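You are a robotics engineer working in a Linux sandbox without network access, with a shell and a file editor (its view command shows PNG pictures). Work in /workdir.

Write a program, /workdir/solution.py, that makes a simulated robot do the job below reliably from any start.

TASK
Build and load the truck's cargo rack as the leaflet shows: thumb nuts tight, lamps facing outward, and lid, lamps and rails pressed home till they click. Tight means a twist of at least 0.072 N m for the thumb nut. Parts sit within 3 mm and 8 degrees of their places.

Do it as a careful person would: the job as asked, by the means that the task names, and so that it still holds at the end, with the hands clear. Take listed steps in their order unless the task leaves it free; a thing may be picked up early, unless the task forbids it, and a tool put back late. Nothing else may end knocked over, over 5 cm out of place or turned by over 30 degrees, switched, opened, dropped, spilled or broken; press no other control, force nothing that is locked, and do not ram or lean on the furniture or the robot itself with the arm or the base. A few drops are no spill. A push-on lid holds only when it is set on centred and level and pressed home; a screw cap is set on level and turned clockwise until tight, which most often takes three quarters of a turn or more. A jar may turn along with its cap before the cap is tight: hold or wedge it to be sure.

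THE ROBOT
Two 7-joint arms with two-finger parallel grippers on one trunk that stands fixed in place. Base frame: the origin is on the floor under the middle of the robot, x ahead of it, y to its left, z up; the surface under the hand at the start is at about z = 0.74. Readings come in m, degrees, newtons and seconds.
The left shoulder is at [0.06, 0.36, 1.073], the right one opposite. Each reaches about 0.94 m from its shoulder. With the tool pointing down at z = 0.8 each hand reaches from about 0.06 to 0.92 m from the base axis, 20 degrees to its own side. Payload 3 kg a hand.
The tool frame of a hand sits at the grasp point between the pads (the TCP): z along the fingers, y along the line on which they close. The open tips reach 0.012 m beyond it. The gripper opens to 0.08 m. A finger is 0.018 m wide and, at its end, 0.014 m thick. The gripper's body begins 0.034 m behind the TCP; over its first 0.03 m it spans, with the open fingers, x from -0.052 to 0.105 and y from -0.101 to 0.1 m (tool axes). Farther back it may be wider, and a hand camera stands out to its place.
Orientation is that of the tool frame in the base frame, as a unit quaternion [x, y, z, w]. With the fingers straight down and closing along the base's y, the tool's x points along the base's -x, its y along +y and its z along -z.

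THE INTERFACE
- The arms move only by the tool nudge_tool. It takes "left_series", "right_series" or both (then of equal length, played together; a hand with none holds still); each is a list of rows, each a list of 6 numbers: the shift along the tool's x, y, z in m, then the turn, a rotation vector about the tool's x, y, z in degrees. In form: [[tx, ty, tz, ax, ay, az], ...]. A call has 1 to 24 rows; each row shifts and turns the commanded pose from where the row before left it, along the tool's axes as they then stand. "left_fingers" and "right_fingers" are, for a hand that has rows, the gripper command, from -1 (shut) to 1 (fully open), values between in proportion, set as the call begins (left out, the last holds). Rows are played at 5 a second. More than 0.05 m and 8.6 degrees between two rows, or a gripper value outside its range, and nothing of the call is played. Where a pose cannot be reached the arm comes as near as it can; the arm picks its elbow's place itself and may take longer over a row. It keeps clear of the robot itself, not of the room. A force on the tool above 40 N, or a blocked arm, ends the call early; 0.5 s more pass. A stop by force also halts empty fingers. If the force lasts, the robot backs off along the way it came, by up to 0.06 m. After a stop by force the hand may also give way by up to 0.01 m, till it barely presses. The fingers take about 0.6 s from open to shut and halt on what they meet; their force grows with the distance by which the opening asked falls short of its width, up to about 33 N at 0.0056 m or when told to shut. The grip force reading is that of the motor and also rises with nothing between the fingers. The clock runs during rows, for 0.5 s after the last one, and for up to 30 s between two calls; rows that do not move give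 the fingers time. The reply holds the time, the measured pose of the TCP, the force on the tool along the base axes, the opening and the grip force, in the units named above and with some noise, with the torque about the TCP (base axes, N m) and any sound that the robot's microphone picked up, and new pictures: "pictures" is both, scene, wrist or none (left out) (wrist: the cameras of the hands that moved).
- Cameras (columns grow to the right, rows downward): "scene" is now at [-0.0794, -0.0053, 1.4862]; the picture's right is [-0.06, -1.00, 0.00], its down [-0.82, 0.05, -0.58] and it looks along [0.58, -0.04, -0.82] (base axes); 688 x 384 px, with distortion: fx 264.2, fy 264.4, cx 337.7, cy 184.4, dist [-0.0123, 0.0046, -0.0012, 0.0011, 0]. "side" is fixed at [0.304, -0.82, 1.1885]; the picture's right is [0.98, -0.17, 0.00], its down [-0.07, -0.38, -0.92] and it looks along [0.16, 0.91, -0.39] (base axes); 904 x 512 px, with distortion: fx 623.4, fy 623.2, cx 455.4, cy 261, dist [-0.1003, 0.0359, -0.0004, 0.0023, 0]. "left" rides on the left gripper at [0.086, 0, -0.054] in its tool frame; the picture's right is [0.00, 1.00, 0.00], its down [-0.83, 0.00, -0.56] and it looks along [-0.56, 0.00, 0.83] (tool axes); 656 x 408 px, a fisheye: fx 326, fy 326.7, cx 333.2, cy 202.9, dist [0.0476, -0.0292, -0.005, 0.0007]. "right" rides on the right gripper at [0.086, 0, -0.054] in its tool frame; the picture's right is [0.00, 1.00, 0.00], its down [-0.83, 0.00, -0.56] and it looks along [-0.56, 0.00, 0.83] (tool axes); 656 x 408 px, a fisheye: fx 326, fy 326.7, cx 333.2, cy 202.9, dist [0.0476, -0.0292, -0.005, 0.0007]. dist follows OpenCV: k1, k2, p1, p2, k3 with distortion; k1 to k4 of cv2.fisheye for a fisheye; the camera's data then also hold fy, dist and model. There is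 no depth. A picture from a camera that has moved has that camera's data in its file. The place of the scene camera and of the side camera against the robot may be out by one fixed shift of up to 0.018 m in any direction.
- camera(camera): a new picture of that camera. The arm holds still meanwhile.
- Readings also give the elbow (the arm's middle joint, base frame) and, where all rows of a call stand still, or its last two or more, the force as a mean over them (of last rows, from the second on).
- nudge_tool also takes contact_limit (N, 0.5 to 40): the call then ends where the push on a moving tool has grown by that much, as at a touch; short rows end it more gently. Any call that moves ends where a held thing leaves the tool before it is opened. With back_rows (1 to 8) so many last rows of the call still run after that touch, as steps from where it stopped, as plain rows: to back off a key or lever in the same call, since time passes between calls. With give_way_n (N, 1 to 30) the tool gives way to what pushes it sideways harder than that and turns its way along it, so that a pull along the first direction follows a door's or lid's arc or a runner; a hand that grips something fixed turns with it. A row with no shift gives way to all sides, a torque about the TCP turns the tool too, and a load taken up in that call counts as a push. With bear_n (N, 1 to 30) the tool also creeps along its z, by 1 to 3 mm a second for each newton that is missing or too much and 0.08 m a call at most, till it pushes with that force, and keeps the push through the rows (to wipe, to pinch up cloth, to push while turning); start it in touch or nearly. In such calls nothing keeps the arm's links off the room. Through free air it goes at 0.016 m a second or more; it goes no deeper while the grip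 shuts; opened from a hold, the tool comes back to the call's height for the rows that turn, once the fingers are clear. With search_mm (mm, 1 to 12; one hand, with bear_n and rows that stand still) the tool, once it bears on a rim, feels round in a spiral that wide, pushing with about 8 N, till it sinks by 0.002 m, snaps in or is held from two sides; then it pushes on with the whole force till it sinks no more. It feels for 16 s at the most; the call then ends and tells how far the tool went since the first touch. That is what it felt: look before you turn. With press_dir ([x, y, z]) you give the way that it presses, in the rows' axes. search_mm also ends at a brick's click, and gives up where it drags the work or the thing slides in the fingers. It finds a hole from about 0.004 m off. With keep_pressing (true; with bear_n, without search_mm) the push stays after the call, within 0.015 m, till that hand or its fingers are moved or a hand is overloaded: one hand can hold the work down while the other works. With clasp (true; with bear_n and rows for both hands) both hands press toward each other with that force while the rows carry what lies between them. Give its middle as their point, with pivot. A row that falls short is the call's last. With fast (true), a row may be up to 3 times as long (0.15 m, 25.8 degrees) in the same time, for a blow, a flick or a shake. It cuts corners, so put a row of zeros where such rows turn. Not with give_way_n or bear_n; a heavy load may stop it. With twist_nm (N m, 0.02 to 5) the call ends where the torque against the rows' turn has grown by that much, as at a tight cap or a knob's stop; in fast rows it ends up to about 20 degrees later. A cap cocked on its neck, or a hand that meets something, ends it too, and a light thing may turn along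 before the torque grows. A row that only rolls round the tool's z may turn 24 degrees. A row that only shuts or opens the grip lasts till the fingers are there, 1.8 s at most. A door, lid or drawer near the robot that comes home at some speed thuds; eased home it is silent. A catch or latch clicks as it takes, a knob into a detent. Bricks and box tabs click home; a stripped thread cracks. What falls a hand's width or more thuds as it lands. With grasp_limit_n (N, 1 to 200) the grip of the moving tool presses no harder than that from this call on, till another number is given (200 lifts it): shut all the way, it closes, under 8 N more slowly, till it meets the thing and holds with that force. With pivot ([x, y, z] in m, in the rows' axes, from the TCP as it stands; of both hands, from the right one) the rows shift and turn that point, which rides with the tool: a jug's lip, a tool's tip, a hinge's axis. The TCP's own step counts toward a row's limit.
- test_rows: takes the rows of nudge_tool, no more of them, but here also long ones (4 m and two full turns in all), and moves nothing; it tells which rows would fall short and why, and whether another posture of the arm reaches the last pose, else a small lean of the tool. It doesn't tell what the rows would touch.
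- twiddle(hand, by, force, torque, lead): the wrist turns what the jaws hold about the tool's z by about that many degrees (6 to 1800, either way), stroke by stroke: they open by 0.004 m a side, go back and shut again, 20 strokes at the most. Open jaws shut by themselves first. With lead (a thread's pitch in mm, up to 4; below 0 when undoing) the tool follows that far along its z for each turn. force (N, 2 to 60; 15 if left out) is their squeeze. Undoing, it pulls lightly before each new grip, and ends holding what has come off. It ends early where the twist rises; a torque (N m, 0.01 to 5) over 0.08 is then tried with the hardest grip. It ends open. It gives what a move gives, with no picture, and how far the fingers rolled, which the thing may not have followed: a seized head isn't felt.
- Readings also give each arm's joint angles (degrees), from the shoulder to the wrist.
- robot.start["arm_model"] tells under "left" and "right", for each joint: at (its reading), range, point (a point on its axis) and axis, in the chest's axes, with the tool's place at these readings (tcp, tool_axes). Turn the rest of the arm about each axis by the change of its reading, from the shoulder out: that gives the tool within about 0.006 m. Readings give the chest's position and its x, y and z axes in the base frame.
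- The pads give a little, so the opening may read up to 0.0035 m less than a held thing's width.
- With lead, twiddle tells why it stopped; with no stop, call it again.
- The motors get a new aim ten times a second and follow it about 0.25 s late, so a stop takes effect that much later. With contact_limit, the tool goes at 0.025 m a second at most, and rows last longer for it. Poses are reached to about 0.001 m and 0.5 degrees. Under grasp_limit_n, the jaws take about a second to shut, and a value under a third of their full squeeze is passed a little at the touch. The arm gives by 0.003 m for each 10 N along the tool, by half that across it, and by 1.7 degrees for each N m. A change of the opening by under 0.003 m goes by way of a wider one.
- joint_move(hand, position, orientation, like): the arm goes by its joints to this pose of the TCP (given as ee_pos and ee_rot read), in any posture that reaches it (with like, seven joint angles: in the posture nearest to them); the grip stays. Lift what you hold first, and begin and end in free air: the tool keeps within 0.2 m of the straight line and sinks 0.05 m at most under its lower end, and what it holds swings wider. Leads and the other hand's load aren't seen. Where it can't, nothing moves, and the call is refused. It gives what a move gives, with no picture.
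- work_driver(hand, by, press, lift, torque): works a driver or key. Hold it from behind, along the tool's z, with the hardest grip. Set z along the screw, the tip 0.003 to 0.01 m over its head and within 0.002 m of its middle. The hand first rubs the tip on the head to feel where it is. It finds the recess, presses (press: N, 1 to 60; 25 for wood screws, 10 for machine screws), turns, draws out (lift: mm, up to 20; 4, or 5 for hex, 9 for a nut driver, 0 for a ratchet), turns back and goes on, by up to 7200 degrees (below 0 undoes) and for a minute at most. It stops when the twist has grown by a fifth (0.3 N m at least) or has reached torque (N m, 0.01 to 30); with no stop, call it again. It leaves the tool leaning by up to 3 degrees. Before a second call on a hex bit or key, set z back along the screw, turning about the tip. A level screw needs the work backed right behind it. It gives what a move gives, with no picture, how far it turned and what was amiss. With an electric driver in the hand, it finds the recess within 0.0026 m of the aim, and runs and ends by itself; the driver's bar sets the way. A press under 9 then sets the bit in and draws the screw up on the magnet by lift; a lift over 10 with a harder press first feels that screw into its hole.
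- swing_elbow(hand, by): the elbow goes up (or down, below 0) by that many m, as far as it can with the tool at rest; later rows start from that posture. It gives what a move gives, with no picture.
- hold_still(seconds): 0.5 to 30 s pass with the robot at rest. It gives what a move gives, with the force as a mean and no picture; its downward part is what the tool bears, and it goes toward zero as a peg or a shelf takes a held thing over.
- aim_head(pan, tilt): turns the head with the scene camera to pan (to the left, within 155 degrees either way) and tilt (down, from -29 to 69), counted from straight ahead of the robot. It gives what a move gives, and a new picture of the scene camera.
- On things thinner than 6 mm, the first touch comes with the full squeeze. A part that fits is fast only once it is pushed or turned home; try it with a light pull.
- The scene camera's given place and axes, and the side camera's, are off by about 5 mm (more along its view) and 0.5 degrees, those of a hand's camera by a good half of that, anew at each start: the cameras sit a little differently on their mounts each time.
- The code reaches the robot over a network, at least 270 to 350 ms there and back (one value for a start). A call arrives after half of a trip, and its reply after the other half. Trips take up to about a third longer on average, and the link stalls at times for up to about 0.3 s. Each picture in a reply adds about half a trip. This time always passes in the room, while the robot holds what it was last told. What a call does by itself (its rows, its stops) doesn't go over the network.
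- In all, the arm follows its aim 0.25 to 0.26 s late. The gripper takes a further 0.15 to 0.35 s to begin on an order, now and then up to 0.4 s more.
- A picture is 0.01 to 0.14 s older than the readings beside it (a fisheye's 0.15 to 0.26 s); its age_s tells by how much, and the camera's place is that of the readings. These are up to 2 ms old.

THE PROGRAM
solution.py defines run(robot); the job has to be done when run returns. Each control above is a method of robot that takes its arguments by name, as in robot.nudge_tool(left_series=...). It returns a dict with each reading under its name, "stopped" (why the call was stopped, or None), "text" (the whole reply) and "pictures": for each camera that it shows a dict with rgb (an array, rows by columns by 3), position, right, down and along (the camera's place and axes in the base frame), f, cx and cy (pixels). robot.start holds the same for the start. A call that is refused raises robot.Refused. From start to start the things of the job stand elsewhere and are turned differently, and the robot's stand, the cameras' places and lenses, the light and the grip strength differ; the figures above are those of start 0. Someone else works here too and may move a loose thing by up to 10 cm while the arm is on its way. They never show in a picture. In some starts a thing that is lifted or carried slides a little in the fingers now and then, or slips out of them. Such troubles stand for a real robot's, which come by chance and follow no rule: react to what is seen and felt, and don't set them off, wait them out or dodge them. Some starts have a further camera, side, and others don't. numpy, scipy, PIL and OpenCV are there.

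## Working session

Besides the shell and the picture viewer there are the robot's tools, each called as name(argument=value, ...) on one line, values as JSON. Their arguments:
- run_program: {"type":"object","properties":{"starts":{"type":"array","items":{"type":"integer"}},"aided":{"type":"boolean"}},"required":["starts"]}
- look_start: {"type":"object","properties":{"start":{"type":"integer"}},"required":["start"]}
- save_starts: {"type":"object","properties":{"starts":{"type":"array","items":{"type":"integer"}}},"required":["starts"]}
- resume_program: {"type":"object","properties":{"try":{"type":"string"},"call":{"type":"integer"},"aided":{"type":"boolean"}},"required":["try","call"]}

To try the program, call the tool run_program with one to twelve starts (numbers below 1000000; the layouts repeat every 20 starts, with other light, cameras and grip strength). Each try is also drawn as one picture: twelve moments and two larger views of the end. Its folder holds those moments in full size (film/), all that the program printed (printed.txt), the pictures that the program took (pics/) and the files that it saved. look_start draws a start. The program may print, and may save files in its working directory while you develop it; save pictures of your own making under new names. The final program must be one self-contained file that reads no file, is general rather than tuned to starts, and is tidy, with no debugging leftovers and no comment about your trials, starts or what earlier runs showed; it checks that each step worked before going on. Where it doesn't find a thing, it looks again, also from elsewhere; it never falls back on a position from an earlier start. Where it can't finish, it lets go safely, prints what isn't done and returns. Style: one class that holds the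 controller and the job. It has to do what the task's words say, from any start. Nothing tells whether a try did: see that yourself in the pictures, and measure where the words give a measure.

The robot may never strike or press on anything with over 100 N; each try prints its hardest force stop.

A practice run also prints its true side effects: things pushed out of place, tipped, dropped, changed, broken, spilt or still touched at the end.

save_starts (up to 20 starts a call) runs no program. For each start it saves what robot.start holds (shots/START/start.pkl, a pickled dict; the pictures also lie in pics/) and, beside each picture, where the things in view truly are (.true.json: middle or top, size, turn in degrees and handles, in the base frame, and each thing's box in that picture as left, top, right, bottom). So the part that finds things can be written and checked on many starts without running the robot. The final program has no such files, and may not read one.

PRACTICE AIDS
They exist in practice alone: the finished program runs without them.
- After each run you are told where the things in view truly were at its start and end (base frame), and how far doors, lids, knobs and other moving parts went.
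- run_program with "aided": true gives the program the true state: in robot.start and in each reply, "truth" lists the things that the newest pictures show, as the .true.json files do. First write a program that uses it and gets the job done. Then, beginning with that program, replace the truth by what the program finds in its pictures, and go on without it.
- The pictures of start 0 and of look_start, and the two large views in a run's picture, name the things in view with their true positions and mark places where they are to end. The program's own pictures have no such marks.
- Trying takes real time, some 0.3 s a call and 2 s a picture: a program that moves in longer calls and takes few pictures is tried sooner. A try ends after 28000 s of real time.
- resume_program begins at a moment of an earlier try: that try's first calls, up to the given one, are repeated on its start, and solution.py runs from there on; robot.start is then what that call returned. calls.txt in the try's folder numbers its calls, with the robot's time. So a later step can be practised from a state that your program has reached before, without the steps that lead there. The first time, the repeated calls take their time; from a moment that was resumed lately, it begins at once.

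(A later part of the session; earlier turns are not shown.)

```bash
cd /workdir/dev; sed -n 380,701p p5.py; cat wrap.py which.py x0.py x6.py
```

```text
        if is_at(part, self.deck.pose @ STEPS[step][1]):
            self.mount(part, step, STEPS[step][1])
        else:
            part.steady = bed(part, self.table)
        return part

    def search(self, sort, views):
        """Examines the places where a missing part seems to be, where a hand last lost a part, and the deck."""
        points = [middle_of(guess) for guess in self.guesses(sort, views, 4) if guess.score > 0.2]
        points = points[:1] + [self.lost_at, self.deck.pose[:3, 3]] + points[1:4]
        for k, point in enumerate(points):
            if all(norm((point - other)[:2]) > 0.04 for other in points[:k]) and self.examine(sort, point):
                return

    def follow_deck(self, views):
        """The deck stands loose: measures where it is now, and moves what is on it along."""
        before, load = self.deck.pose, [t for t in self.scene if t.step is not None]
        rack = new_thing(PLATFORM, before)
        rack.model = join(DECK, *[placed(part.model, part.place) for part in load])

        def fitted(start, slack, reaches):
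            rack.pose = start
            return fit([(view, rack) for view in views], [(rack, slack * spread((2, 2, 0.1), (0.02, 0.02, 1)))],
                       [t for t in self.scene[1:] if t.step is None], reaches), rack.pose

        results = [fitted(before, 1, reaches) for reaches in ((3, 3, 2, 2), (8, 5, 3, 2, 2))]
        if views and max(share for share, _ in results) < 0.42:
            pivot = views[0].tool[:3, 3] if len(views) == 1 else before[:3, 3]
            results += [fitted(frame(pivot + shift, yaw) @ frame(-pivot) @ before, 3, (14, 10, 6, 3, 2))
                        for shift in np.array([(0, 0, 0), (7, 0, 0), (-7, 0, 0), (0, 7, 0), (0, -7, 0)]) * MM
                        for yaw in range(-16, 17, 4)]
        share, pose = max(results, key=lambda result: result[0])
        note('deck', share, untwist(inv(before) @ pose) / spread(1, 1))
        if share < 0.33:
            raise Setback('the deck is not where it was')
        self.deck.pose = pose
        for part in load:
            part.pose = pose @ part.place

    def sight(self, part, view):
        """Measures where a loose part lies from close by."""
        before, turn = part.pose, bool(part.kind.period)
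        limits = spread((3, 3, 0), (0, 0, 8 * turn)) if tilt(before) < 1 else spread(0.7, 0.5)
        score = settle(part, [before], [view], self.scene, limits, 8)
        if score < 0.45 and not part.examined:
            starts = [before @ frame((x * MM, y * MM, 0), yaw * turn)
                      for x, y, yaw in np.mgrid[-5:6:5, -5:6:5, -12:13:12].reshape(3, -1).T]
            score = settle(part, [part.pose] + starts, [view], self.scene, limits, 8)
        note('look', score, untwist(inv(before) @ part.pose) / spread(1, 1))
        if score < (0.25 if part.examined else 0.36):
            raise Setback('the %s is not where it was' % part.kind.name)

    def sight_held(self, part, view, wide):
        """Measures how a part sits between the pads: as it was gripped, slid down or, with wide, slid along."""
        before, turn = part.gripped, bool(part.kind.period)
        score = settle(part, [before], [view], self.scene, spread((0.5, 0.5, 0.3), (0.4, 0.4, 0.6 * turn)), 4)
        firm, down = part.pose, -view.tool[2, :3]
        shifts = [down * z for z in (2, 4, 6, 8, 10)]
        if wide:
            shifts += [down * z + [x, 0, 0] for x in (-9, -6, -3, 3, 6, 9) for z in (0, 4)]
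        slid = settle(part, [frame(shift * MM) @ before for shift in shifts], [view], self.scene,
                      spread((0.6, 0.6, 2), (1, 1, turn)), 5)
        moved = middle_of(part) - apply(before, part.model.middle)
        note('held', score, untwist(firm @ inv(before)) / spread(1, 1), slid, moved / MM)
        if slid < score + 0.07 or (moved @ down < 2 * MM and not wide):
            part.pose = firm

    def agreement(self, part, views):
        """How well the pictures show a mounted part in its place."""
        pose = part.pose
        score = settle(part, [pose], views, self.scene, spread((0.5, 0.5, 2), (0.2, 0.2, 2)), 6)
        note('check', score, untwist(inv(pose) @ part.pose) / spread(1, 1), part.kind.name)
        part.pose = pose
        return score

    def verify(self, part, views):
        """Makes sure that a part sits in its place, from more sides where the first pictures leave doubt."""
        if self.agreement(part, views) < 0.25:
            views = self.look_round(middle_of(part))
            self.follow_deck(views)
            if self.agreement(part, views) < 0.15:
                self.forget(part)
                raise Setback('the %s is not in its place' % part.kind.name)

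    # ------------------------------------------------------------ handling

    def pick(self, way):
        part, hand, grip = way.part, way.hand, way.grip
        part.doubtful = True
        note('PART', part.kind.name, hand.name, way.cost, part.pose[:3, 3], np.r_[tilt(part.pose), 180 - tilt(part.pose @ grip.pose), 180 - tilt(way.goal @ grip.pose)])
        tool = part.pose @ grip.onset
        hover = max(self.table + 0.075 - tool[2, 3], 0.03)
        self.sight(part, self.travel(hand, raised(tool, hover), opening=grip.width + 10 * MM, look=True))
        tool = part.pose @ grip.onset
        self.move(hand, raised(tool, hover - 0.005))
        if self.feel(hand, tool, 3) and self.tool(hand)[2, 3] > tool[2, 3] + 2.5 * MM:
            raise self.mishap(hand, tool, 'the hand met something above the %s' % part.kind.name)
        self.nudge(hand, STILL * 2, 0)
        slip = inv(self.tool(hand)) @ tool
        note('grip', (self.width(hand) - grip.width) / MM, untwist(slip) / spread(1, 1))
        if abs(self.width(hand) + 0.7 * MM - grip.width) > (2.5 * MM if part.steady else 0.6 * grip.width):
            raise self.mishap(hand, tool, 'the fingers did not get the %s' % part.kind.name)
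        if over_deck(self.deck, middle_of(part)) and self.feel(hand, raised(tool, 0.015), 2.5):
            raise self.mishap(hand, tool, 'the %s is caught on the deck' % part.kind.name)
        part.home, part.width, part.hand = tool @ inv(grip.pose), self.width(hand), hand
        part.pose = part.gripped = frame(slip[:3, 3] * [1, 0, 1]) @ inv(grip.pose)

    def let_go(self, part, pose):
        hand, part.hand, part.pose = part.hand, None, pose
        self.nudge(hand, STILL * 2, self.width(hand) + 4.7 * MM)

    def set_down(self, part, goal):
        hand, tool = part.hand, goal @ inv(part.pose)
        self.travel(hand, raised(tool, 0.025))
        self.feel(hand, raised(tool, -0.003), 2.5)
        self.let_go(part, goal)
        self.move(hand, self.aloft(hand.aim))

    def set_aside(self, way):
        part = way.part
        self.pick(way)
        self.set_down(part, way.goal)
        self.forget(part)
        if not self.examine(part.kind, middle_of(part)):
            raise Setback('the %s is not where it was set down' % part.kind.name)

    def mount(self, part, step, place):
        part.pose, part.step, part.place, part.doubtful = self.deck.pose @ place, step, place, False

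    def insert(self, part, place):
        """Brings a held part down into its place on the deck, and presses it in if it is to click."""
        hand, sort, clicks = part.hand, part.kind, self.clicks
        entry = sort.entry - 5 * MM * np.isclose(place[2, 3], 27 * MM)

        def seat(x=0, y=0):
            return self.deck.pose @ frame((x * MM, y * MM, 0)) @ place @ inv(part.pose)

        def height():
            note('at', untwist(inv(seat()) @ self.tool(hand)) / spread(1, 1), self.clicks - clicks)
            if abs(self.width(hand) - part.width) > 3 * MM:
                raise Setback('the %s has left the fingers' % sort.name)
            return self.tool(hand)[2, 3] - seat()[2, 3]

        view = self.travel(hand, raised(seat(), entry + 0.014), look=True)
        for attempt, shift in enumerate([(0, 0)] * 3 + [(1.5, 0), (-1.5, 0), (0, 1.5), (0, -1.5)]):
            self.follow_deck([view])
            self.sight_held(part, view, wide=attempt == 2)
            self.move(hand, raised(seat(*shift), entry + 0.004))
            self.push(hand, 6, entry)
            for force in (16, 26):
                stuck = self.clicks <= clicks if sort.click else 5.5 * MM < height() < entry - 3 * MM
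                if stuck:
                    self.push(hand, force)
            self.relax(hand)
            if height() < entry - 3 * MM or self.clicks > clicks:
                return
            view = self.move(hand, raised(seat(), entry + 0.014), look=True)
        raise self.mishap(hand, seat(), 'the %s does not go into its place' % sort.name)

    def choose(self, sort, place):
        """The way to bring a part of a kind to a place. One that has strayed or stands close to the places goes
        first. One that can't be brought as it lies is set aside first, or else its neighbour is."""
        def haste(way):
            places = [(self.deck.pose @ at)[:3, 3] for other, at in STEPS if other is sort]
            gap = norm(places - way.part.pose[:3, 3], axis=1).min()
            return way.cost + 200 * min(0.08, gap) - CLASH * way.part.examined

        for _ in range(12):
            goals = [(self.deck.pose @ place @ frame(yaw=turn), 0) for turn in range(0, 360, sort.period or 30)]
            loose = [t for t in self.scene[1:] if t.step is None]
            way = direct = min((self.plan(t, goals) for t in loose if t.kind is sort), key=haste, default=None)
            if not way:
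                raise Setback('no %s is in sight' % sort.name)
            part = way.part
            if not part.steady or tilt(part.pose) > 25 and (way.cost > CLASH or not sort.click):
                way = self.plan_aside(part)
            if way.effort > CLASH:
                near = [t for t in [part, *loose] if not t.examined and norm(middle_of(t) - middle_of(part)) < 0.07]
                way = next((w for w in map(self.plan_aside, near) if w.effort < CLASH / 2), way)
            if way.cost == np.inf:
                break
            if self.rehearse(way):
                if way is direct:
                    return way
                self.set_aside(way)
        raise Setback('no hand can take the %s as it lies' % sort.name)

    def fetch(self, step):
        """Brings a part of the right kind to the place of a step."""
        way = self.choose(*STEPS[step])
        part, place = way.part, inv(self.deck.pose) @ way.goal
        self.pick(way)
        self.insert(part, place)
        self.let_go(part, way.goal)
        self.mount(part, step, place)
        view = self.move(way.hand, self.aloft(way.hand.aim), look=True)
        self.follow_deck([view])
        self.verify(part, [view])

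    def screw(self, nut):
        """Turns a nut down its stud stroke by stroke, till it resists a measured twist in two grips."""
        width = nut.kind.holds[0].width
        seat = apply(nut.pose, [0, 0, 17.5 * MM])
        hand, yaws = self.sweep(seat, width + 7 * MM)
        if len(yaws) < 4:
            raise Setback('no hand has room to turn the nut')
        note('sweep', hand.name, yaws[0], yaws[-1])

        def grip_pose(yaw):
            return frame(seat + [0, 0, max(THREAD - nut.rolled * LEAD, 0)], yaw) @ DOWN

        firm = 0
        self.travel(hand, raised(grip_pose(yaws[-1]), 0.025), opening=width + 7 * MM)
        self.feel(hand, grip_pose(yaws[-1]), 4)
        while firm < 2:
            self.nudge(hand, STILL * 2, 0)
            if abs(self.width(hand) - width) > 3 * MM or nut.rolled > 3600:
                raise Setback('the nut does not tighten')
            step = 3 if firm else 20 if (nut.rolled + np.ptp(yaws)) * LEAD < THREAD else 7
            turn = min(np.ptp(yaws), 24 * step)
            stopped = self.nudge(hand, roll(turn, step), twist_nm=0.1, bear_n=8)['stopped']
            tight = stopped and all(self.nudge(hand, roll(24, 2), twist_nm=FIRM_TWIST)['stopped'] for _ in range(2))
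            yaw = tool_yaw(hand, hand.aim)[0]
            nut.rolled, firm = nut.rolled + yaws[-1] - yaw, firm + 1 if tight else 0
            self.nudge(hand, STILL * 2, width + 7 * MM)
            if firm < 2:
                self.nudge(hand, rows_of([hand.aim, grip_pose(yaw)]) + roll(yaw - yaws[-1], 23))
        note('screwed', nut.rolled)
        self.follow_deck([self.move(hand, self.aloft(hand.aim), look=True)])

    def press(self, part):
        """Presses on top of a mounted part with the shut fingers."""
        top = part.pose @ frame((0, 0, part.model.corners[:, 2].max() + 12 * MM))
        boxes, points = hand_boxes(0, 0), self.obstacles(but=part)
        hand, tool = min(((hand, top @ frame(yaw=yaw) @ DOWN) for hand in self.hands for yaw in range(0, 360, 45)),
                         key=lambda way: self.effort(*way, boxes, points))
        note('press', part.kind.name)
        self.travel(hand, raised(tool, 0.012), opening=0)
        self.push(hand, 25, 0.012)
        self.relax(hand)
        self.follow_deck([self.move(hand, self.aloft(hand.aim), look=True)])

    def press_home(self):
        """Each part that clicks has to have been heard to; presses them, newest first, while a click is missing."""
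        parts = sorted((t for t in self.scene if t.step is not None and t.kind.click), key=lambda t: -t.step)
        for part in parts[:1] + parts:
            if self.clicks < len(parts):
                self.press(part)
        if self.clicks < len(parts):
            self.silent.append(parts[0].kind.name)
        self.clicks = len(parts)

    def withdraw(self):
        """Sets down what a hand still holds where it came from, lets go, and lifts the hands clear."""
        for hand in self.hands:
            for part in [t for t in self.scene if t.hand is hand]:
                self.lost_at = hand.aim[:3, 3]
                if self.width(hand) > 2 * MM:
                    self.set_down(part, part.home)
                self.forget(part)
            if not hand.parked:
                self.nudge(hand, STILL * 2, self.width(hand) + 6 * MM)
                self.park(hand)

    # ------------------------------------------------------------ the leaflet

    def carry_out(self, step):
        if all(t.step != step for t in self.scene):
            self.fetch(step)
        for part in self.scene:
            if part.step == step and part.kind.name == 'thumb nut':
                self.screw(part)
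        self.press_home()
        self.done.add(step)

    def inspect(self):
        """Looks the finished rack over, but for the parts that others cover and hold."""
        views = self.look_round(self.deck.pose[:3, 3])
        self.follow_deck(views)
        for part in [t for t in self.scene[1:] if t.kind.name not in ('sand ladder', 'cool box')]:
            self.verify(part, views)
        self.inspected = True

    def left_to_do(self):
        return [step for step in range(len(STEPS)) if step not in self.done]

    def advance(self):
        if self.left_to_do():
            self.carry_out(self.left_to_do()[0])
        else:
            self.inspect()

    def persist(self, action):
        """Does something; after a setback, takes the hands back, looks at the table anew and tries again."""
        for attempt in range(TRIES):
            try:
                if attempt:
                    self.withdraw()
                    if self.deck:
                        self.take_stock_again()
                action()
                return True
            except Setback as setback:
                print('Setback: %s.' % setback)
                note('SETBACK', setback)
        return False

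    def build(self):
        going = self.persist(self.take_stock)
        for _ in range(len(STEPS) + TRIES):
            going = going and self.persist(self.advance) and not self.inspected
        self.persist(self.withdraw)
        if self.silent:
            print('Pressed hard, but not heard to click: %s.' % ', '.join(self.silent))
        if self.left_to_do():
            print('Not done: %s.' % ', '.join(STEPS[step][0].name for step in self.left_to_do()))
        else:
            print('The rack is built and loaded%s.' % ('' if self.inspected else ', but has not passed the last look'))


def run(robot):
    RackBuilder(robot).build()


# ======== dev wrapper
import pickle, time, traceback, os
LOG = []; LINES = []; JOB = [None]; T0 = time.time()
def fmt(a):
    if isinstance(a, (float, np.floating)): return '%.4g' % a
    if isinstance(a, np.ndarray): return '[' + ' '.join('%.3g' % x if abs(x) > 0.095 or x == 0 else '%.2f' % x for x in a.ravel()) + ']'
    return str(a)
def note(*a):
    LINES.append('      ## ' + ' '.join(fmt(x) for x in a)); open('trace.txt', 'a').write(LINES[-1] + '\n')
def state():
    j = JOB[0]
    return dict(mounts={h.name: h.camera.pose for h in j.hands}, table=j.table,
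                scene=[(t.kind.name, t.pose, t.hand.name if t.hand else None, t.place, t.step) for t in j.scene])
class Spy:
    def __init__(s, robot): s.r = robot; s.start = robot.start; s.Refused = robot.Refused; s.n = 0; s.f = open('log.pkl', 'wb')
    def __getattr__(s, name):
        def call(**kw):
            st = state(); s.n += 1
            o = getattr(s.r, name)(**kw)
            hs = [h for h in ('left', 'right') if h + '_series' in kw or kw.get('hand') == h]; h = hs[0] if hs else 'left'
            known = set(s.start) | {'stopped', 'left_mean force', 'right_mean force'}
            extra = [l.replace('the force on the tool changed by as much as was asked; the commanded pose now lies on the row\'s line, as far along as the tool got', 'CONTACT') for l in o['text'].split('\n') if l.split(':')[0] not in known and 'joints allow' not in l]
            opt = {k: (len(v) if 'series' in k else np.round(v, 2).tolist() if not isinstance(v, (str, bool)) else v) for k, v in kw.items() if v is not False and not (k == 'pictures' and v == 'none')}
            line = '%d t%.0f/%.0f %s %s' % (s.n, o.get('time', 0), time.time() - T0, name[:5], ' '.join('%s=%s' % (k.replace('_series', '').replace('left_', '').replace('right_', '')[:7], v) for k, v in opt.items()))
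            if h + '_ee_pos' in o:
                line += ' -> %s F%s M%s w%.1f q3,7=%s' % (np.round(np.array(o[h + '_ee_pos']) * 1000, 1).tolist(), o.get(h + '_mean force', o[h + '_ft_force']), o[h + '_moment'], o[h + '_gripper_width'] * 1000, [round(o[h + '_joint angles'][k]) for k in (2, 6)])
            open('trace.txt', 'a').write(line.replace(', ', ',') + (' | ' + ' | '.join(extra) if extra else '') + '\n')
            pics = {c: {**p, 'rgb': cv2.imencode('.png', p['rgb'])[1]} for c, p in o['pictures'].items()}
            pickle.dump((s.n, name, kw, {**o, 'pictures': pics}, st), s.f); s.f.flush()
            return o
        return call
def run(robot):
    spy = Spy(robot); job = JOB[0] = RackBuilder(spy)
    try:
        DEV(job, robot)
    except Exception:
        print(traceback.format_exc()[-700:])
    pickle.dump((spy.n + 1, 'end', {}, {'pictures': {}}, state()), spy.f); spy.f.close()
def WHICH(robot):
    T = {0: (0.6218, 0.6374), 1: (0.6686, 0.4539), 2: (0.5021, 0.4587), 3: (0.5247, 0.4838), 4: (0.5999, 0.5411), 5: (0.4812, 0.652), 6: (0.6142, 0.5371), 7: (0.5973, 0.6482), 8: (0.5936, 0.5829), 9: (0.482, 0.4765), 10: (0.4961, 0.6318), 11: (0.5716, 0.4386), 12: (0.5514, 0.5325), 13: (0.6477, 0.5582), 14: (0.4813, 0.4671), 15: (0.6219, 0.5444), 16: (0.5461, 0.5283), 17: (0.6388, 0.4744), 18: (0.6081, 0.5462), 19: (0.478, 0.5588)}
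    return min(T, key=lambda s: abs(T[s][0] - robot.start["left_ee_pos"][0]) + abs(T[s][1] - robot.start["right_ee_pos"][0]))
def DEV(job, robot):
    job.build()
SALT = 0
def DEV(job, robot):
    """practice harness: lets every third part fall once on its way"""
    k = WHICH(robot); rng = np.random.default_rng(k + 100 * SALT)
    todo = set(DROPS(k)); insert = job.insert
    def dropping(part, place):
        step = job.left_to_do()[0]
        if step not in todo: return insert(part, place)
        todo.discard(step); hand = part.hand
        goal = raised(job.deck.pose @ place @ inv(part.pose), part.kind.entry + 0.014)
        up, over = job.aloft(hand.aim), job.aloft(goal); f = rng.uniform(*SPAN)
        a = between(hand, up, over, [np.clip(f, 0, 1)])[0]
        if f < 0: a = raised(a, f * 0.3 * (up[2, 3] - hand.aim[2, 3]) / 0.3)
        if f > 1: a = raised(a, (1 - f) * (over[2, 3] - goal[2, 3]) * 3)
        job.move(hand, *([a] if f < 0 else [up, a] if f <= 1 else [up, over, a]))
        b = between(hand, a, over if f >= 0 else up, [min(1, 0.1 / (norm((over - a)[:3, 3]) + 1e-3))])[0]
        note('DROP', part.kind.name, f, a[:3, 3])
        job.nudge(hand, rows_of(between(hand, a, b, np.linspace(0, 1, 5))), job.width(hand) + 2 * MM, fast=True)
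        job.nudge(hand, STILL * 2, 0)
        raise Setback('dropped on purpose')
    job.insert = dropping
    if not SCREW: job.screw = lambda nut: None
    job.persist(job.take_stock)
    for step in range(len(STEPS)):
        if not job.persist(job.advance):
            note('GIVEUP', STEPS[step][0].name); job.persist(job.withdraw); job.done.add(step)
            if all(t.step != step for t in job.scene):
                ghost = new_thing(STEPS[step][0], np.eye(4)); job.mount(ghost, step, frame((0, 0, -0.2))); job.scene.append(ghost); job.clicks += ghost.kind.click
    job.persist(job.withdraw)
def DROPS(k): return [s for s in range(16) if (s + k) % 3 == 0]
SPAN = (-0.3, 1.15)
SCREW = False
```

```bash
cd /workdir; ls runs | tr '\n' ' '; echo; grep -h -i -B3 "leaves\|left the tool\|no longer\|slipped" runs/01[1-7]*/trace.txt | cut -c1-260 | head -80
```

```text
002_start1 003_start0 004_start0 005_start0 006_start0 006_start1 006_start2 006_start3 007_start105 007_start106 007_start108 007_start112 007_start113 007_start115 007_start117 007_start119 008_start0 008_start1 008_start2 008_start3 009_start2 010_start0 011_start0 012_start24 012_start25 012_start26 012_start27 012_start28 012_start29 013_start0 013_start1 013_start2 013_start3 013_start4 013_start5 014_start30 014_start31 014_start32 014_start33 014_start34 014_start35 015_start10 016_start46 016_start50 016_start51 016_start54 016_start56 016_start57 016_start58 016_start59 017_start20 017_start21 017_start22 017_start23 017_start47 017_start48 
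78 t248/629 nudge left=11 contact=3 -> [519.9,105.5,756.9] F[-0.1,-1.1,0.0] M[0.01,0.01,0.02] w31.7 q3,7=[9,-22]
79 t250/630 nudge left=2 fingers=-1.0 -> [519.6,105.1,756.9] F[-0.18,-0.11,-0.04] M[-0.02,-0.02,0.0] w20.9 q3,7=[9,-22]
      ## grip -0.9 [-0.193 0.561 0.73 -0.04 0.157 0.211]
80 t253/633 nudge left=17 picture=wrist -> [519.0,59.5,864.9] F[-0.3,-1.6,0.1] M[0.09,-0.06,0.0] w0.3 q3,7=[17,-28] | stopped in row 9 (left hand): the held thing left the tool; the commanded pose is now the measured one
      ## SETBACK thumb nut stopped in row 9 (left hand): the held thing left the tool; the commanded pose is now the measured one
--
166 t522/810 nudge left=8 contact=3 -> [749.7,238.7,779.7] F[-0.5,-0.5,0.1] M[0.01,-0.01,-0.04] w44.3 q3,7=[3,-34]
167 t524/811 nudge left=2 fingers=-1.0 -> [749.7,238.6,779.8] F[0.07,-0.06,-0.13] M[-0.03,0.03,0.01] w34.1 q3,7=[3,-34]
      ## grip -0.1 [-0.569 -0.351 1.52 0.06 -0.15 -0.13]
168 t529/817 nudge left=21 fast=True picture=wrist -> [599.7,-107.4,815.0] F[0.36,-0.05,-0.61] M[0.0,0.03,-0.02] w0.0 q3,7=[29,-123] | stopped in row 21 (left hand): the held thing left the tool; the commanded pose is now the measured one
      ## SETBACK stopped in row 21 (left hand): the held thing left the tool; the commanded pose is now the measured one
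--
201 t604/942 nudge left=8 contact=3 -> [616.4,306.9,776.5] F[0.1,-0.4,0.2] M[-0.03,-0.01,-0.04] w44.3 q3,7=[-13,-143]
202 t606/944 nudge left=2 fingers=-1.0 -> [616.4,306.8,776.2] F[0.03,-0.02,0.1] M[-0.02,-0.03,0.03] w34.2 q3,7=[-13,-143]
      ## grip 0 [-0.809 1.6 -0.5 0.171 0.191 0.181]
203 t610/950 nudge left=18 picture=wrist -> [490.8,81.5,866.3] F[-0.3,0.4,-0.1] M[0.01,-0.01,-0.01] w0.0 q3,7=[-19,-71] | stopped in row 14 (left hand): the held thing left the tool; the commanded pose is now the measured one
      ## SETBACK stopped in row 14 (left hand): the held thing left the tool; the commanded pose is now the measured one
--
357 t1405/2017 nudge left=21 contact=3 -> [496.5,266.9,760.0] F[0.1,0.4,-0.5] M[0.02,-0.01,0.0] w46.0 q3,7=[145,-72]
358 t1407/2018 nudge left=2 fingers=-1.0 -> [496.3,266.8,760.0] F[-0.32,0.0,0.03] M[0.05,0.01,-0.03] w35.1 q3,7=[145,-72]
      ## grip -1.1 [0.314 -0.687 0.671 -0.04 -0.106 0.182]
359 t1410/2023 nudge left=18 fast=True picture=wrist -> [407.8,76.7,863.9] F[0.0,-0.8,0.1] M[0.02,0.0,0.01] w0.0 q3,7=[126,-62] | heard: thud | stopped in row 14 (left hand): the held thing left the tool; the commanded pose is now the measured one
      ## SETBACK stopped in row 14 (left hand): the held thing left the tool; the commanded pose is now the measured one
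--
70 t226/390 nudge left=22 contact=3 -> [733.8,257.8,757.0] F[0.1,-0.4,0.2] M[0.01,0.01,0.01] w31.8 q3,7=[2,-12]
71 t227/392 nudge left=2 fingers=-1.0 -> [733.5,257.8,756.7] F[-0.3,0.24,-0.04] M[0.02,-0.03,0.02] w21.2 q3,7=[2,-12]
      ## grip -0.6 [-0.348 -0.07 0.484 0.202 -0.157 0.161]
72 t230/396 nudge left=19 fast=True picture=wrist -> [722.9,231.9,866.0] F[0.6,-2.0,-0.6] M[0.13,0.03,-0.03] w0.0 q3,7=[4,-16] | stopped in row 9 (left hand): the held thing left the tool; the commanded pose is now the measured one
      ## SETBACK stopped in row 9 (left hand): the held thing left the tool; the commanded pose is now the measured one
--
156 t567/813 nudge left=23 contact=3 -> [511.5,204.2,753.2] F[-1.1,0.1,0.0] M[-0.02,0.01,0.01] w31.9 q3,7=[18,-96] | stops so far: 1, the hardest at 40 N
157 t568/815 nudge left=2 fingers=-1.0 -> [511.3,204.3,753.2] F[0.05,0.06,0.14] M[0.02,-0.05,0.03] w21.4 q3,7=[18,-96] | stops so far: 1, the hardest at 40 N
      ## grip -0.4 [-1.77 0.458 -0.341 0.19 -0.00 -0.115]
158 t571/817 nudge left=21 fast=True -> [510.4,205.1,864.9] F[-0.6,-0.2,-0.6] M[0.0,0.02,0.0] w0.0 q3,7=[29,-79] | heard: thud | stops so far: 1, the hardest at 40 N | stopped in row 11 (left hand): the held thing left the tool; the commanded pose is now the m
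      ## SETBACK stopped in row 11 (left hand): the held thing left the tool; the commanded pose is now the measured one
--
265 t1020/1432 nudge left=14 contact=3 -> [486.5,322.1,777.9] F[-0.9,0.5,-0.4] M[-0.01,0.0,0.03] w44.3 q3,7=[143,16] | stops so far: 1
266 t1022/1433 nudge left=2 fingers=-1.0 -> [486.5,322.1,777.9] F[-0.05,-0.14,-0.04] M[-0.01,-0.03,0.02] w34.6 q3,7=[143,16] | stops so far: 1
      ## grip 0.4 [0.518 -0.337 0.935 -0.05 0.105 0.161]
267 t1025/1438 nudge left=15 fast=True picture=wrist -> [448.0,185.7,846.5] F[0.3,-0.7,0.0] M[0.11,0.03,0.01] w0.1 q3,7=[127,10] | stops so far: 1 | stopped in row 13 (left hand): the held thing left the tool; the commanded pose is now the measured one
      ## SETBACK stopped in row 13 (left hand): the held thing left the tool; the commanded pose is now the measured one
```

```bash
cd /workdir/dev; cat sm.py lg.py fake.py tset.py dv.py; sed -n 1,60p geo.py
```

```text
"""one line per part from trace.txt;  sm.py [-q] RUN...   (-q: only lines with something unusual)"""
import sys,re,glob
def nums(s): return [float(x) for x in re.findall(r'-?\d+\.?\d*(?:e-?\d+)?',s)]
def v(a,idx): return ','.join('%.1f'%a[i] for i in idx)
Q='-q' in sys.argv
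for f in [f for run in sys.argv[1:] if run[0]!='-' for f in sorted(glob.glob('/workdir/runs/%s/trace.txt'%run))]:
    out=['== '+f.split('/')[-2]]; n=0; sb=0; fin=[]
    for l in open(f):
        l=l.strip()
        if not l.startswith('##'):
            n=int(l.split()[0])
            for w in ('thud','pop','crack'):
                if 'heard' in l and w in l.split('heard')[1]: out[-1]+=' '+w.upper()
            continue
        k,*r=l[3:].split(' ',1); r=r[0] if r else ''; a=nums(r)
        if k=='PART':
            m=re.match(r'(.*) (left|right) (\S+)',r); out.append('%3d %-6s %s c%.0f'%(n+1,m[1].split()[-1][:6] if 'can' not in m[1] else m[1][:5],m[2][0],float(m[3]))+(' TILT%.0f'%a[-3] if a[-3]>1 else '')+(' lean%.0f>%.0f'%(a[-2],a[-1]) if abs(a[-2])+abs(a[-1])>1 else ''))
        elif k=='look': out[-1]+=' L%.2f'%a[0]+('(%s)'%v(a,(1,2,6)) if max(abs(a[1]),abs(a[2]),abs(a[6])/3)>2 else '')
        elif k=='grip': out[-1]+=' G%.1f'%a[0]+('(%s)'%v(a,(1,2,3)) if max(map(abs,a[1:4]))>2 else '')
        elif k=='deck': out[-1]+=' D%.2f'%a[0]+('(%s)'%v(a,(1,2,6)) if max(abs(a[1]),abs(a[2]),abs(a[6])*2)>2 else '')
        elif k=='held': out[-1]+=' H%.2f'%a[0]+(' SLID%.2f(%s)'%(a[7],v(a,(8,9,10))) if a[7]>a[0]+0.05 else '')
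        elif k=='at':
            s=' @%s%s'%(v(a,(0,1,2)),'*'*int(a[6]))
            if not out[-1].endswith(s): out[-1]+=s
        elif k=='check':
            if ' C0' in out[-1][-30:] or ' C-' in out[-1][-30:] or fin or out[-1].count(' D')>=3 and 'rail' in out[-1] and ' C' in out[-1]: fin.append('%s %.2f'%(r.split(']')[1].split()[-1][:4],a[0]))
            else: out[-1]+=' C%.2f'%a[0]+('(%s)'%v(a,(1,2,3,6)) if max(abs(a[1]),abs(a[2]),abs(a[3]),abs(a[6])/2)>2 else '')
        elif k=='screwed': out[-1]+=' S'+r
        elif k=='SETBACK':
            out[-1]+=' !!%d %s'%(n,r[:60]); sb+=1
            if sb>50: break
        elif k in('known','found','sweep'): pass
        elif k in('guess','examine'): out.append('      %d %s %s'%(n,k.upper(),r))
        else: out[-1]+=' %s:%s'%(k.upper(),r[:100])
    if Q: out=[o for i,o in enumerate(out) if i==0 or re.search('!!|SLID|POP|THUD|CRACK|GUESS|EXAMINE|TILT|PRESS| c[2-9]\\d|[LHCD]0\\.[012]',o) or o.count(' H')>1]
    print('\n'.join(out)+('\n   final: '+', '.join(fin) if fin else ''))
"""read dev logs back into views and scenes"""
from dv import *
from rd import readlog
def tl(o,h):
    p=frame(o[h+'_ee_pos']); p[:3,:3]=Rotation.from_quat(o[h+'_ee_rot']).as_matrix(); return p
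class Log:
    def __init__(s,run):
        s.L=readlog(glob.glob('/workdir/runs/%s/log.pkl'%run)[0]); s.by={l[0]:l for l in s.L}
        s.H={h:mkhand(h) for h in('left','right')}
        for h in s.H: s.H[h].camera.pose=s.L[-1][4]['mounts'][h]
    def view(s,n,h=None):
        o=s.by[n][3]; h=h or list(o['pictures'])[0]
        p=o['pictures'][h]; p={**p,'rgb':cv2.imdecode(p['rgb'],1)}
        v=view_of({**o,'pictures':{h:p}},s.H[h]); v.rgb=p['rgb']; v.o=o; v.n=n; return v
    def scene(s,n):
        n=min(k for k in s.by if k>=n)
        K={**KINDS,'deck':PLATFORM}
        return [Bag(kind=K[k],model=K[k].model,pose=p,hand=s.H.get(h),place=(pl+[None])[0],step=(pl+[None,None])[1],examined=False,score=0) for k,p,h,*pl in s.by[n][4]['scene']]
    def pics(s): return [l[0] for l in s.L if l[3]['pictures']]
"""offline smoke test: replay the survey of a logged run, then plan every step"""
from lg import *
def note(*a): a[0]=='found' and a[2]>0.4 or print('  ##',*[np.round(x,3) if isinstance(x,(float,np.ndarray)) else x for x in a])
import builtins
run=sys.argv[1]; L=Log(run)
st=pickle.load(open('/workdir/shots/%d/start.pkl'%(int(run.split('start')[1])%20),'rb'))
class R:
    start=st; Refused=KeyError; n=0
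    def nudge_tool(s,**kw):
        s.n+=1; o=L.by[s.n][3]
        return {**o,'pictures':{h:{**p,'rgb':cv2.imdecode(p['rgb'],1)} for h,p in o['pictures'].items()}}
RackBuilder.take_stock.__globals__['note']=note
job=RackBuilder(R()); t=time.time()
import os
if os.path.exists('/tmp/st_%s.pkl'%run) and len(sys.argv)<3:
    job.table,job.boards,job.spots,sc=pickle.load(open('/tmp/st_%s.pkl'%run,'rb')); job.scene=[new_thing({**KINDS,'deck':PLATFORM}[k],p) for k,p in sc]; job.deck=job.scene[0]
else:
    job.take_stock(); pickle.dump((job.table,job.boards,job.spots,[(t.kind.name,t.pose) for t in job.scene]),open('/tmp/st_%s.pkl'%run,'wb'))
for k,(sort,place) in enumerate(STEPS):
    t=time.time()
    goals=[(job.deck.pose@place@frame(yaw=turn),0) for turn in range(0,360,sort.period or 30)]
    part,way=min(((p,job.plan(p,goals)) for p in job.scene if p.kind is sort and p.step is None),key=lambda c:c[1].cost+200*min(0.08,norm([(job.deck.pose@at)[:3,3] for o,at in STEPS if o is sort]-c[0].pose[:3,3],axis=1).min()))
    if way.cost==np.inf: print(sort.name,'INF',part.pose[:3,3]); job.mount(part,k,place); continue
    if way.cost>10: print(sort.name,np.round((inv(job.deck.pose)@job.deck.pose@way.grip.pose)[:3,3]*1000),way.hand.name,'%.1f'%way.cost,'lean %.0f w%.0f'%(180-tilt(part.pose@way.grip.pose),way.grip.width*1000),'%.1fs'%(time.time()-t))
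    if way.cost>10:
        for nm,pose,more in (('pick',part.pose,10),('place',way.goal,4)):
            b=hand_boxes(way.grip.width,way.grip.width+more*MM); tool=pose@way.grip.pose
            print('    ',nm,tool[:3,3],[(t.kind.name,round(g*1000,1)) for t in job.scene if t is not part for g in [clearance(tool,b,surface(t))] if g<0.008],'boards %.1f'%(clearance(tool,b,job.boards)*1000))
    job.mount(part,k,inv(job.deck.pose)@way.goal)
    if 'nut' in sort.name: h,y=job.sweep(apply(part.pose,[0,0,0.0175]),0.029); np.ptp(y)<200 and print('   sweep',h.name,y[0],y[-1])
"""collect examine events into /tmp/ex_*.pkl"""
from lg import *
import re
def holders(L):
    V=[L.view(n,h) for n in range(1,7) for h in('left','right')]; sc=L.scene(8); table=sc[0].pose[2,3]; cells,_=table_top(V,table); out=[]
    for nm in('sand ladder','rail'):
        a,b=[t.pose for t in sc if t.kind.name==nm]; out.append((nm,frame(np.r_[(a+b)[:2,3]/2,table],heading(a))))
    K=HOLDERS['lamp']; p=discover(K,3,V,sc,cells,K.rests[0],spread((5,5,0),(0,0,15)))[0].pose
    return out+[('lamp',p)],cells
for run in [r for a in sys.argv[1:] for r in sorted(glob.glob('/workdir/runs/'+a))]:
    name=run.split('/')[-1]; L=Log(name); lines=open(run+'/trace.txt').read().split('\n'); seen=[]; H,cells=holders(L); n=0
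    for l in lines:
        if l[:1].isdigit(): n=int(l.split()[0])
        if '## examine' in l:
            kind_=l.split('examine ')[1].split(' [')[0]; pt=np.array([float(x) for x in l.split('[')[1].split(']')[0].split()])
            if any(k==kind_ and norm(p[:2]-pt[:2])<0.02 for k,p in seen): continue
            seen.append((kind_,pt)); ns=[m for m in L.pics() if m<=n][-3:]
            if n-ns[0]>6: continue
            V=[L.view(m) for m in ns]; tr=[t for m in ns for t in L.by[m][3].get('truth',[])]
            tr=[t for t in tr if MODELS.get(t['name']) is KINDS[kind_].model and norm(np.array(t['centre'][:2])-pt[:2])<0.08]
            tr=min(tr,key=lambda t:norm(np.array(t['centre'][:2])-pt[:2])) if tr else None
            for v in V: del v.o
            sc=[(k,p,pl,st) for k,p,h,pl,st in L.by[n][4]['scene']]
            pickle.dump(dict(kind=kind_,point=pt,views=V,scene=sc,holders=H,cells=cells,truth=tr,line=l),open('/tmp/ex_%s_%03d.pkl'%(name,n),'wb'))
            print(name,n,kind_,tr and (tr['centre'],tr['foot_top_z']),l.split(']',1)[1][:45])
"""dev helpers"""
import pickle,glob,sys,time
for f in ('p1','p2','p3','p4','p5'):
    try: exec(open('/workdir/dev/%s.py'%f).read())
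    except FileNotFoundError: pass
from geo import save,sheet,label,gam
np.set_printoptions(precision=2,suppress=True,linewidth=200)
def mkhand(n): return Bag(name=n,camera=Bag(pose=MOUNT.copy()),wood=np.array([130,110,85.],np.float32))
def load(s,tags=('survey',)):
    f=glob.glob('/workdir/runs/00[67]_start%d/log.pkl'%s)[0]
    log,truth=pickle.load(open(f,'rb')); H={h:mkhand(h) for h in('left','right')}; V=[]
    for t,o in log:
        for h,p in o['pictures'].items():
            if t in tags:
                v=view_of(o,H[h]); v.rgb=p['rgb']; v.tag=t; v.o=o; V.append(v)
    return H,V,truth
STARTS=[0,1,2,3,105,106,108,112,113,115,117,119]
def overlay(v,things,centre=None,half=None,size=400,g=0.75,scene=(),step=None):
    C=eye_pose(v); P=[]
    for t in things:
        G=seen_pose(v,t); X,_=outline(t.model,inv(G)[:3,3],step or (half/22 if half else 0.002)); c=apply(G,X)
        P.append(c[trace(v,[*things,*scene],unit(c))[1]>norm(c,axis=1)-0.0008])
    c=np.concatenate(P) if P else np.zeros((0,3))
    if half is None:
        k=size/656; im=cv2.resize(gam(v.rgb,g),None,fx=k,fy=k,interpolation=cv2.INTER_CUBIC); uv=(pixels(v,c)+.5)*k-.5
    else:
        o=apply(seen_pose(v,things[0]),things[0].model.middle) if centre is None else apply(inv(C),centre)
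        a=unit(o); up=C[2,:3]; r=unit(np.cross(a,up)); d=np.cross(a,r)
        s=(np.arange(size)-size/2+.5)*2*half/size
        m=pixels(v,o+s[None,:,None]*r+s[:,None,None]*d).astype(np.float32)
        im=gam(cv2.remap(v.rgb,m[...,0],m[...,1],cv2.INTER_CUBIC),g)
        q=c*(norm(o)/(c@a))[:,None]; uv=np.c_[q@r,q@d]*size/2/half+size/2-.5
    for u in uv:
        if np.all(abs(u)<5000): cv2.circle(im,(int(u[0]*16),int(u[1]*16)),10,(0,255,0),-1,cv2.LINE_AA,4)
    return im

MODELS={'cargo rack deck':DECK,'sand ladder':LADDER,'red jerry can':CANS['red'],'green jerry can':CANS['green'],'blue jerry can':CANS['blue'],'model cool box':BOX,'model gas bottle':BOTTLE,'model fire extinguisher':EXTINGUISHER,'model tool chest':CHEST,'thumb nut':NUT,'cool box lid':LID,'model spot lamp':LAMP}
def from_truth(t): return Bag(name=t['name'],model=MODELS[t['name']],pose=frame((*t['centre'][:2],t['foot_top_z'][0]),t['yaw']),hand=None)
import numpy as np, cv2, pickle, json
def ray(p,uv):
    uv=np.asarray(uv,float).reshape(-1,1,2)
    K=np.array([[p['f'],0,p['cx']],[0,p['fy'],p['cy']],[0,0,1]])
    d=np.array(p['dist'],float)
    n=(cv2.fisheye.undistortPoints(uv,K,d) if p['model']=='fisheye' else cv2.undistortPoints(uv,K,d)).reshape(-1,2)
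    M=np.array([p['right'],p['down'],p['along']])
    v=np.c_[n,np.ones(len(n))]@M
    return v/np.linalg.norm(v,axis=1,keepdims=True)
def hit(p,uv,z):
    v=ray(p,uv); o=np.array(p['position'])
    return o+v*((z-o[2])/v[:,2])[:,None]
def tri(ps,uvs):
    A=np.zeros((3,3));b=np.zeros(3)
    for p,uv in zip(ps,uvs):
        v=ray(p,uv)[0];M=np.eye(3)-np.outer(v,v);A+=M;b+=M@np.array(p['position'])
    return np.linalg.solve(A,b)
def proj(p,X):
    X=np.asarray(X,float); sh=X.shape[:-1]
    M=np.array([p['right'],p['down'],p['along']])
    c=(X.reshape(-1,3)-np.array(p['position']))@M.T
    d=p['dist']
    if p['model']=='fisheye':
        r=np.hypot(c[:,0],c[:,1])+1e-12; t=np.arctan2(r,c[:,2]); t2=t*t
        s=t*(1+t2*(d[0]+t2*(d[1]+t2*(d[2]+t2*d[3]))))/r
        x,y=c[:,0]*s,c[:,1]*s
    else:
        a,b=c[:,0]/c[:,2],c[:,1]/c[:,2]; r2=a*a+b*b
        s=1+r2*(d[0]+r2*(d[1]+r2*d[4]))
        x=a*s+2*d[2]*a*b+d[3]*(r2+2*a*a); y=b*s+d[2]*(r2+2*b*b)+2*d[3]*a*b
    return np.stack([p['f']*x+p['cx'],p['fy']*y+p['cy']],-1).reshape(*sh,2)
def plane(p,o,ex,ey,w,h,res):
    u,v=np.meshgrid((np.arange(w)-w/2+.5)*res,(np.arange(h)-h/2+.5)*res)
    X=np.array(o)+u[...,None]*np.array(ex)+v[...,None]*np.array(ey)
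    m=proj(p,X).astype(np.float32)
    return cv2.remap(p['rgb'],m[...,0],m[...,1],cv2.INTER_CUBIC)
def save(n,im): cv2.imwrite(n,im[...,::-1])
def gam(i,g=0.7,k=1.1): return np.clip(255*(i/255.)**g*k,0,255).astype(np.uint8)
def crop(p,X,half=0.03,size=300):
    # perspective re-projection centred on X, upright
    X=np.array(X,float); a=X-np.array(p['position']); a/=np.linalg.norm(a)
    r=np.cross(a,[0,0,1.0]) if abs(a[2])<0.98 else -np.array(p['right'])
    r=r-a*(r@a); r/=np.linalg.norm(r); d=np.cross(a,r)
    return plane(p,X,r,d,size,size,2*half/size)
def sheet(ims,n):
    ims=list(ims); ims+= [np.zeros_like(ims[0])]*(-len(ims)%n)
    return np.vstack([np.hstack(ims[i:i+n]) for i in range(0,len(ims),n)])
def label(im,t):
    im=im.copy(); cv2.putText(im,str(t),(3,14),0,0.5,(255,255,0),1); return im
def grid(im,res,step=0.01):
    im=im.copy(); h,w=im.shape[:2]
    for k in range(-40,41):
        x=int(round(w/2+k*step/res-.5)); y=int(round(h/2-k*step/res-.5))
        if 0<=x<w: cv2.line(im,(x,0),(x,8),(255,0,0),1); cv2.putText(im,str(int(round(k*step*1000))),(x-10,20),0,0.35,(255,0,0),1)
        if 0<=y<h: cv2.line(im,(0,y),(8,y),(255,0,0),1); cv2.putText(im,str(int(round(k*step*1000))),(10,y+4),0,0.35,(255,0,0),1)
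    return im
```

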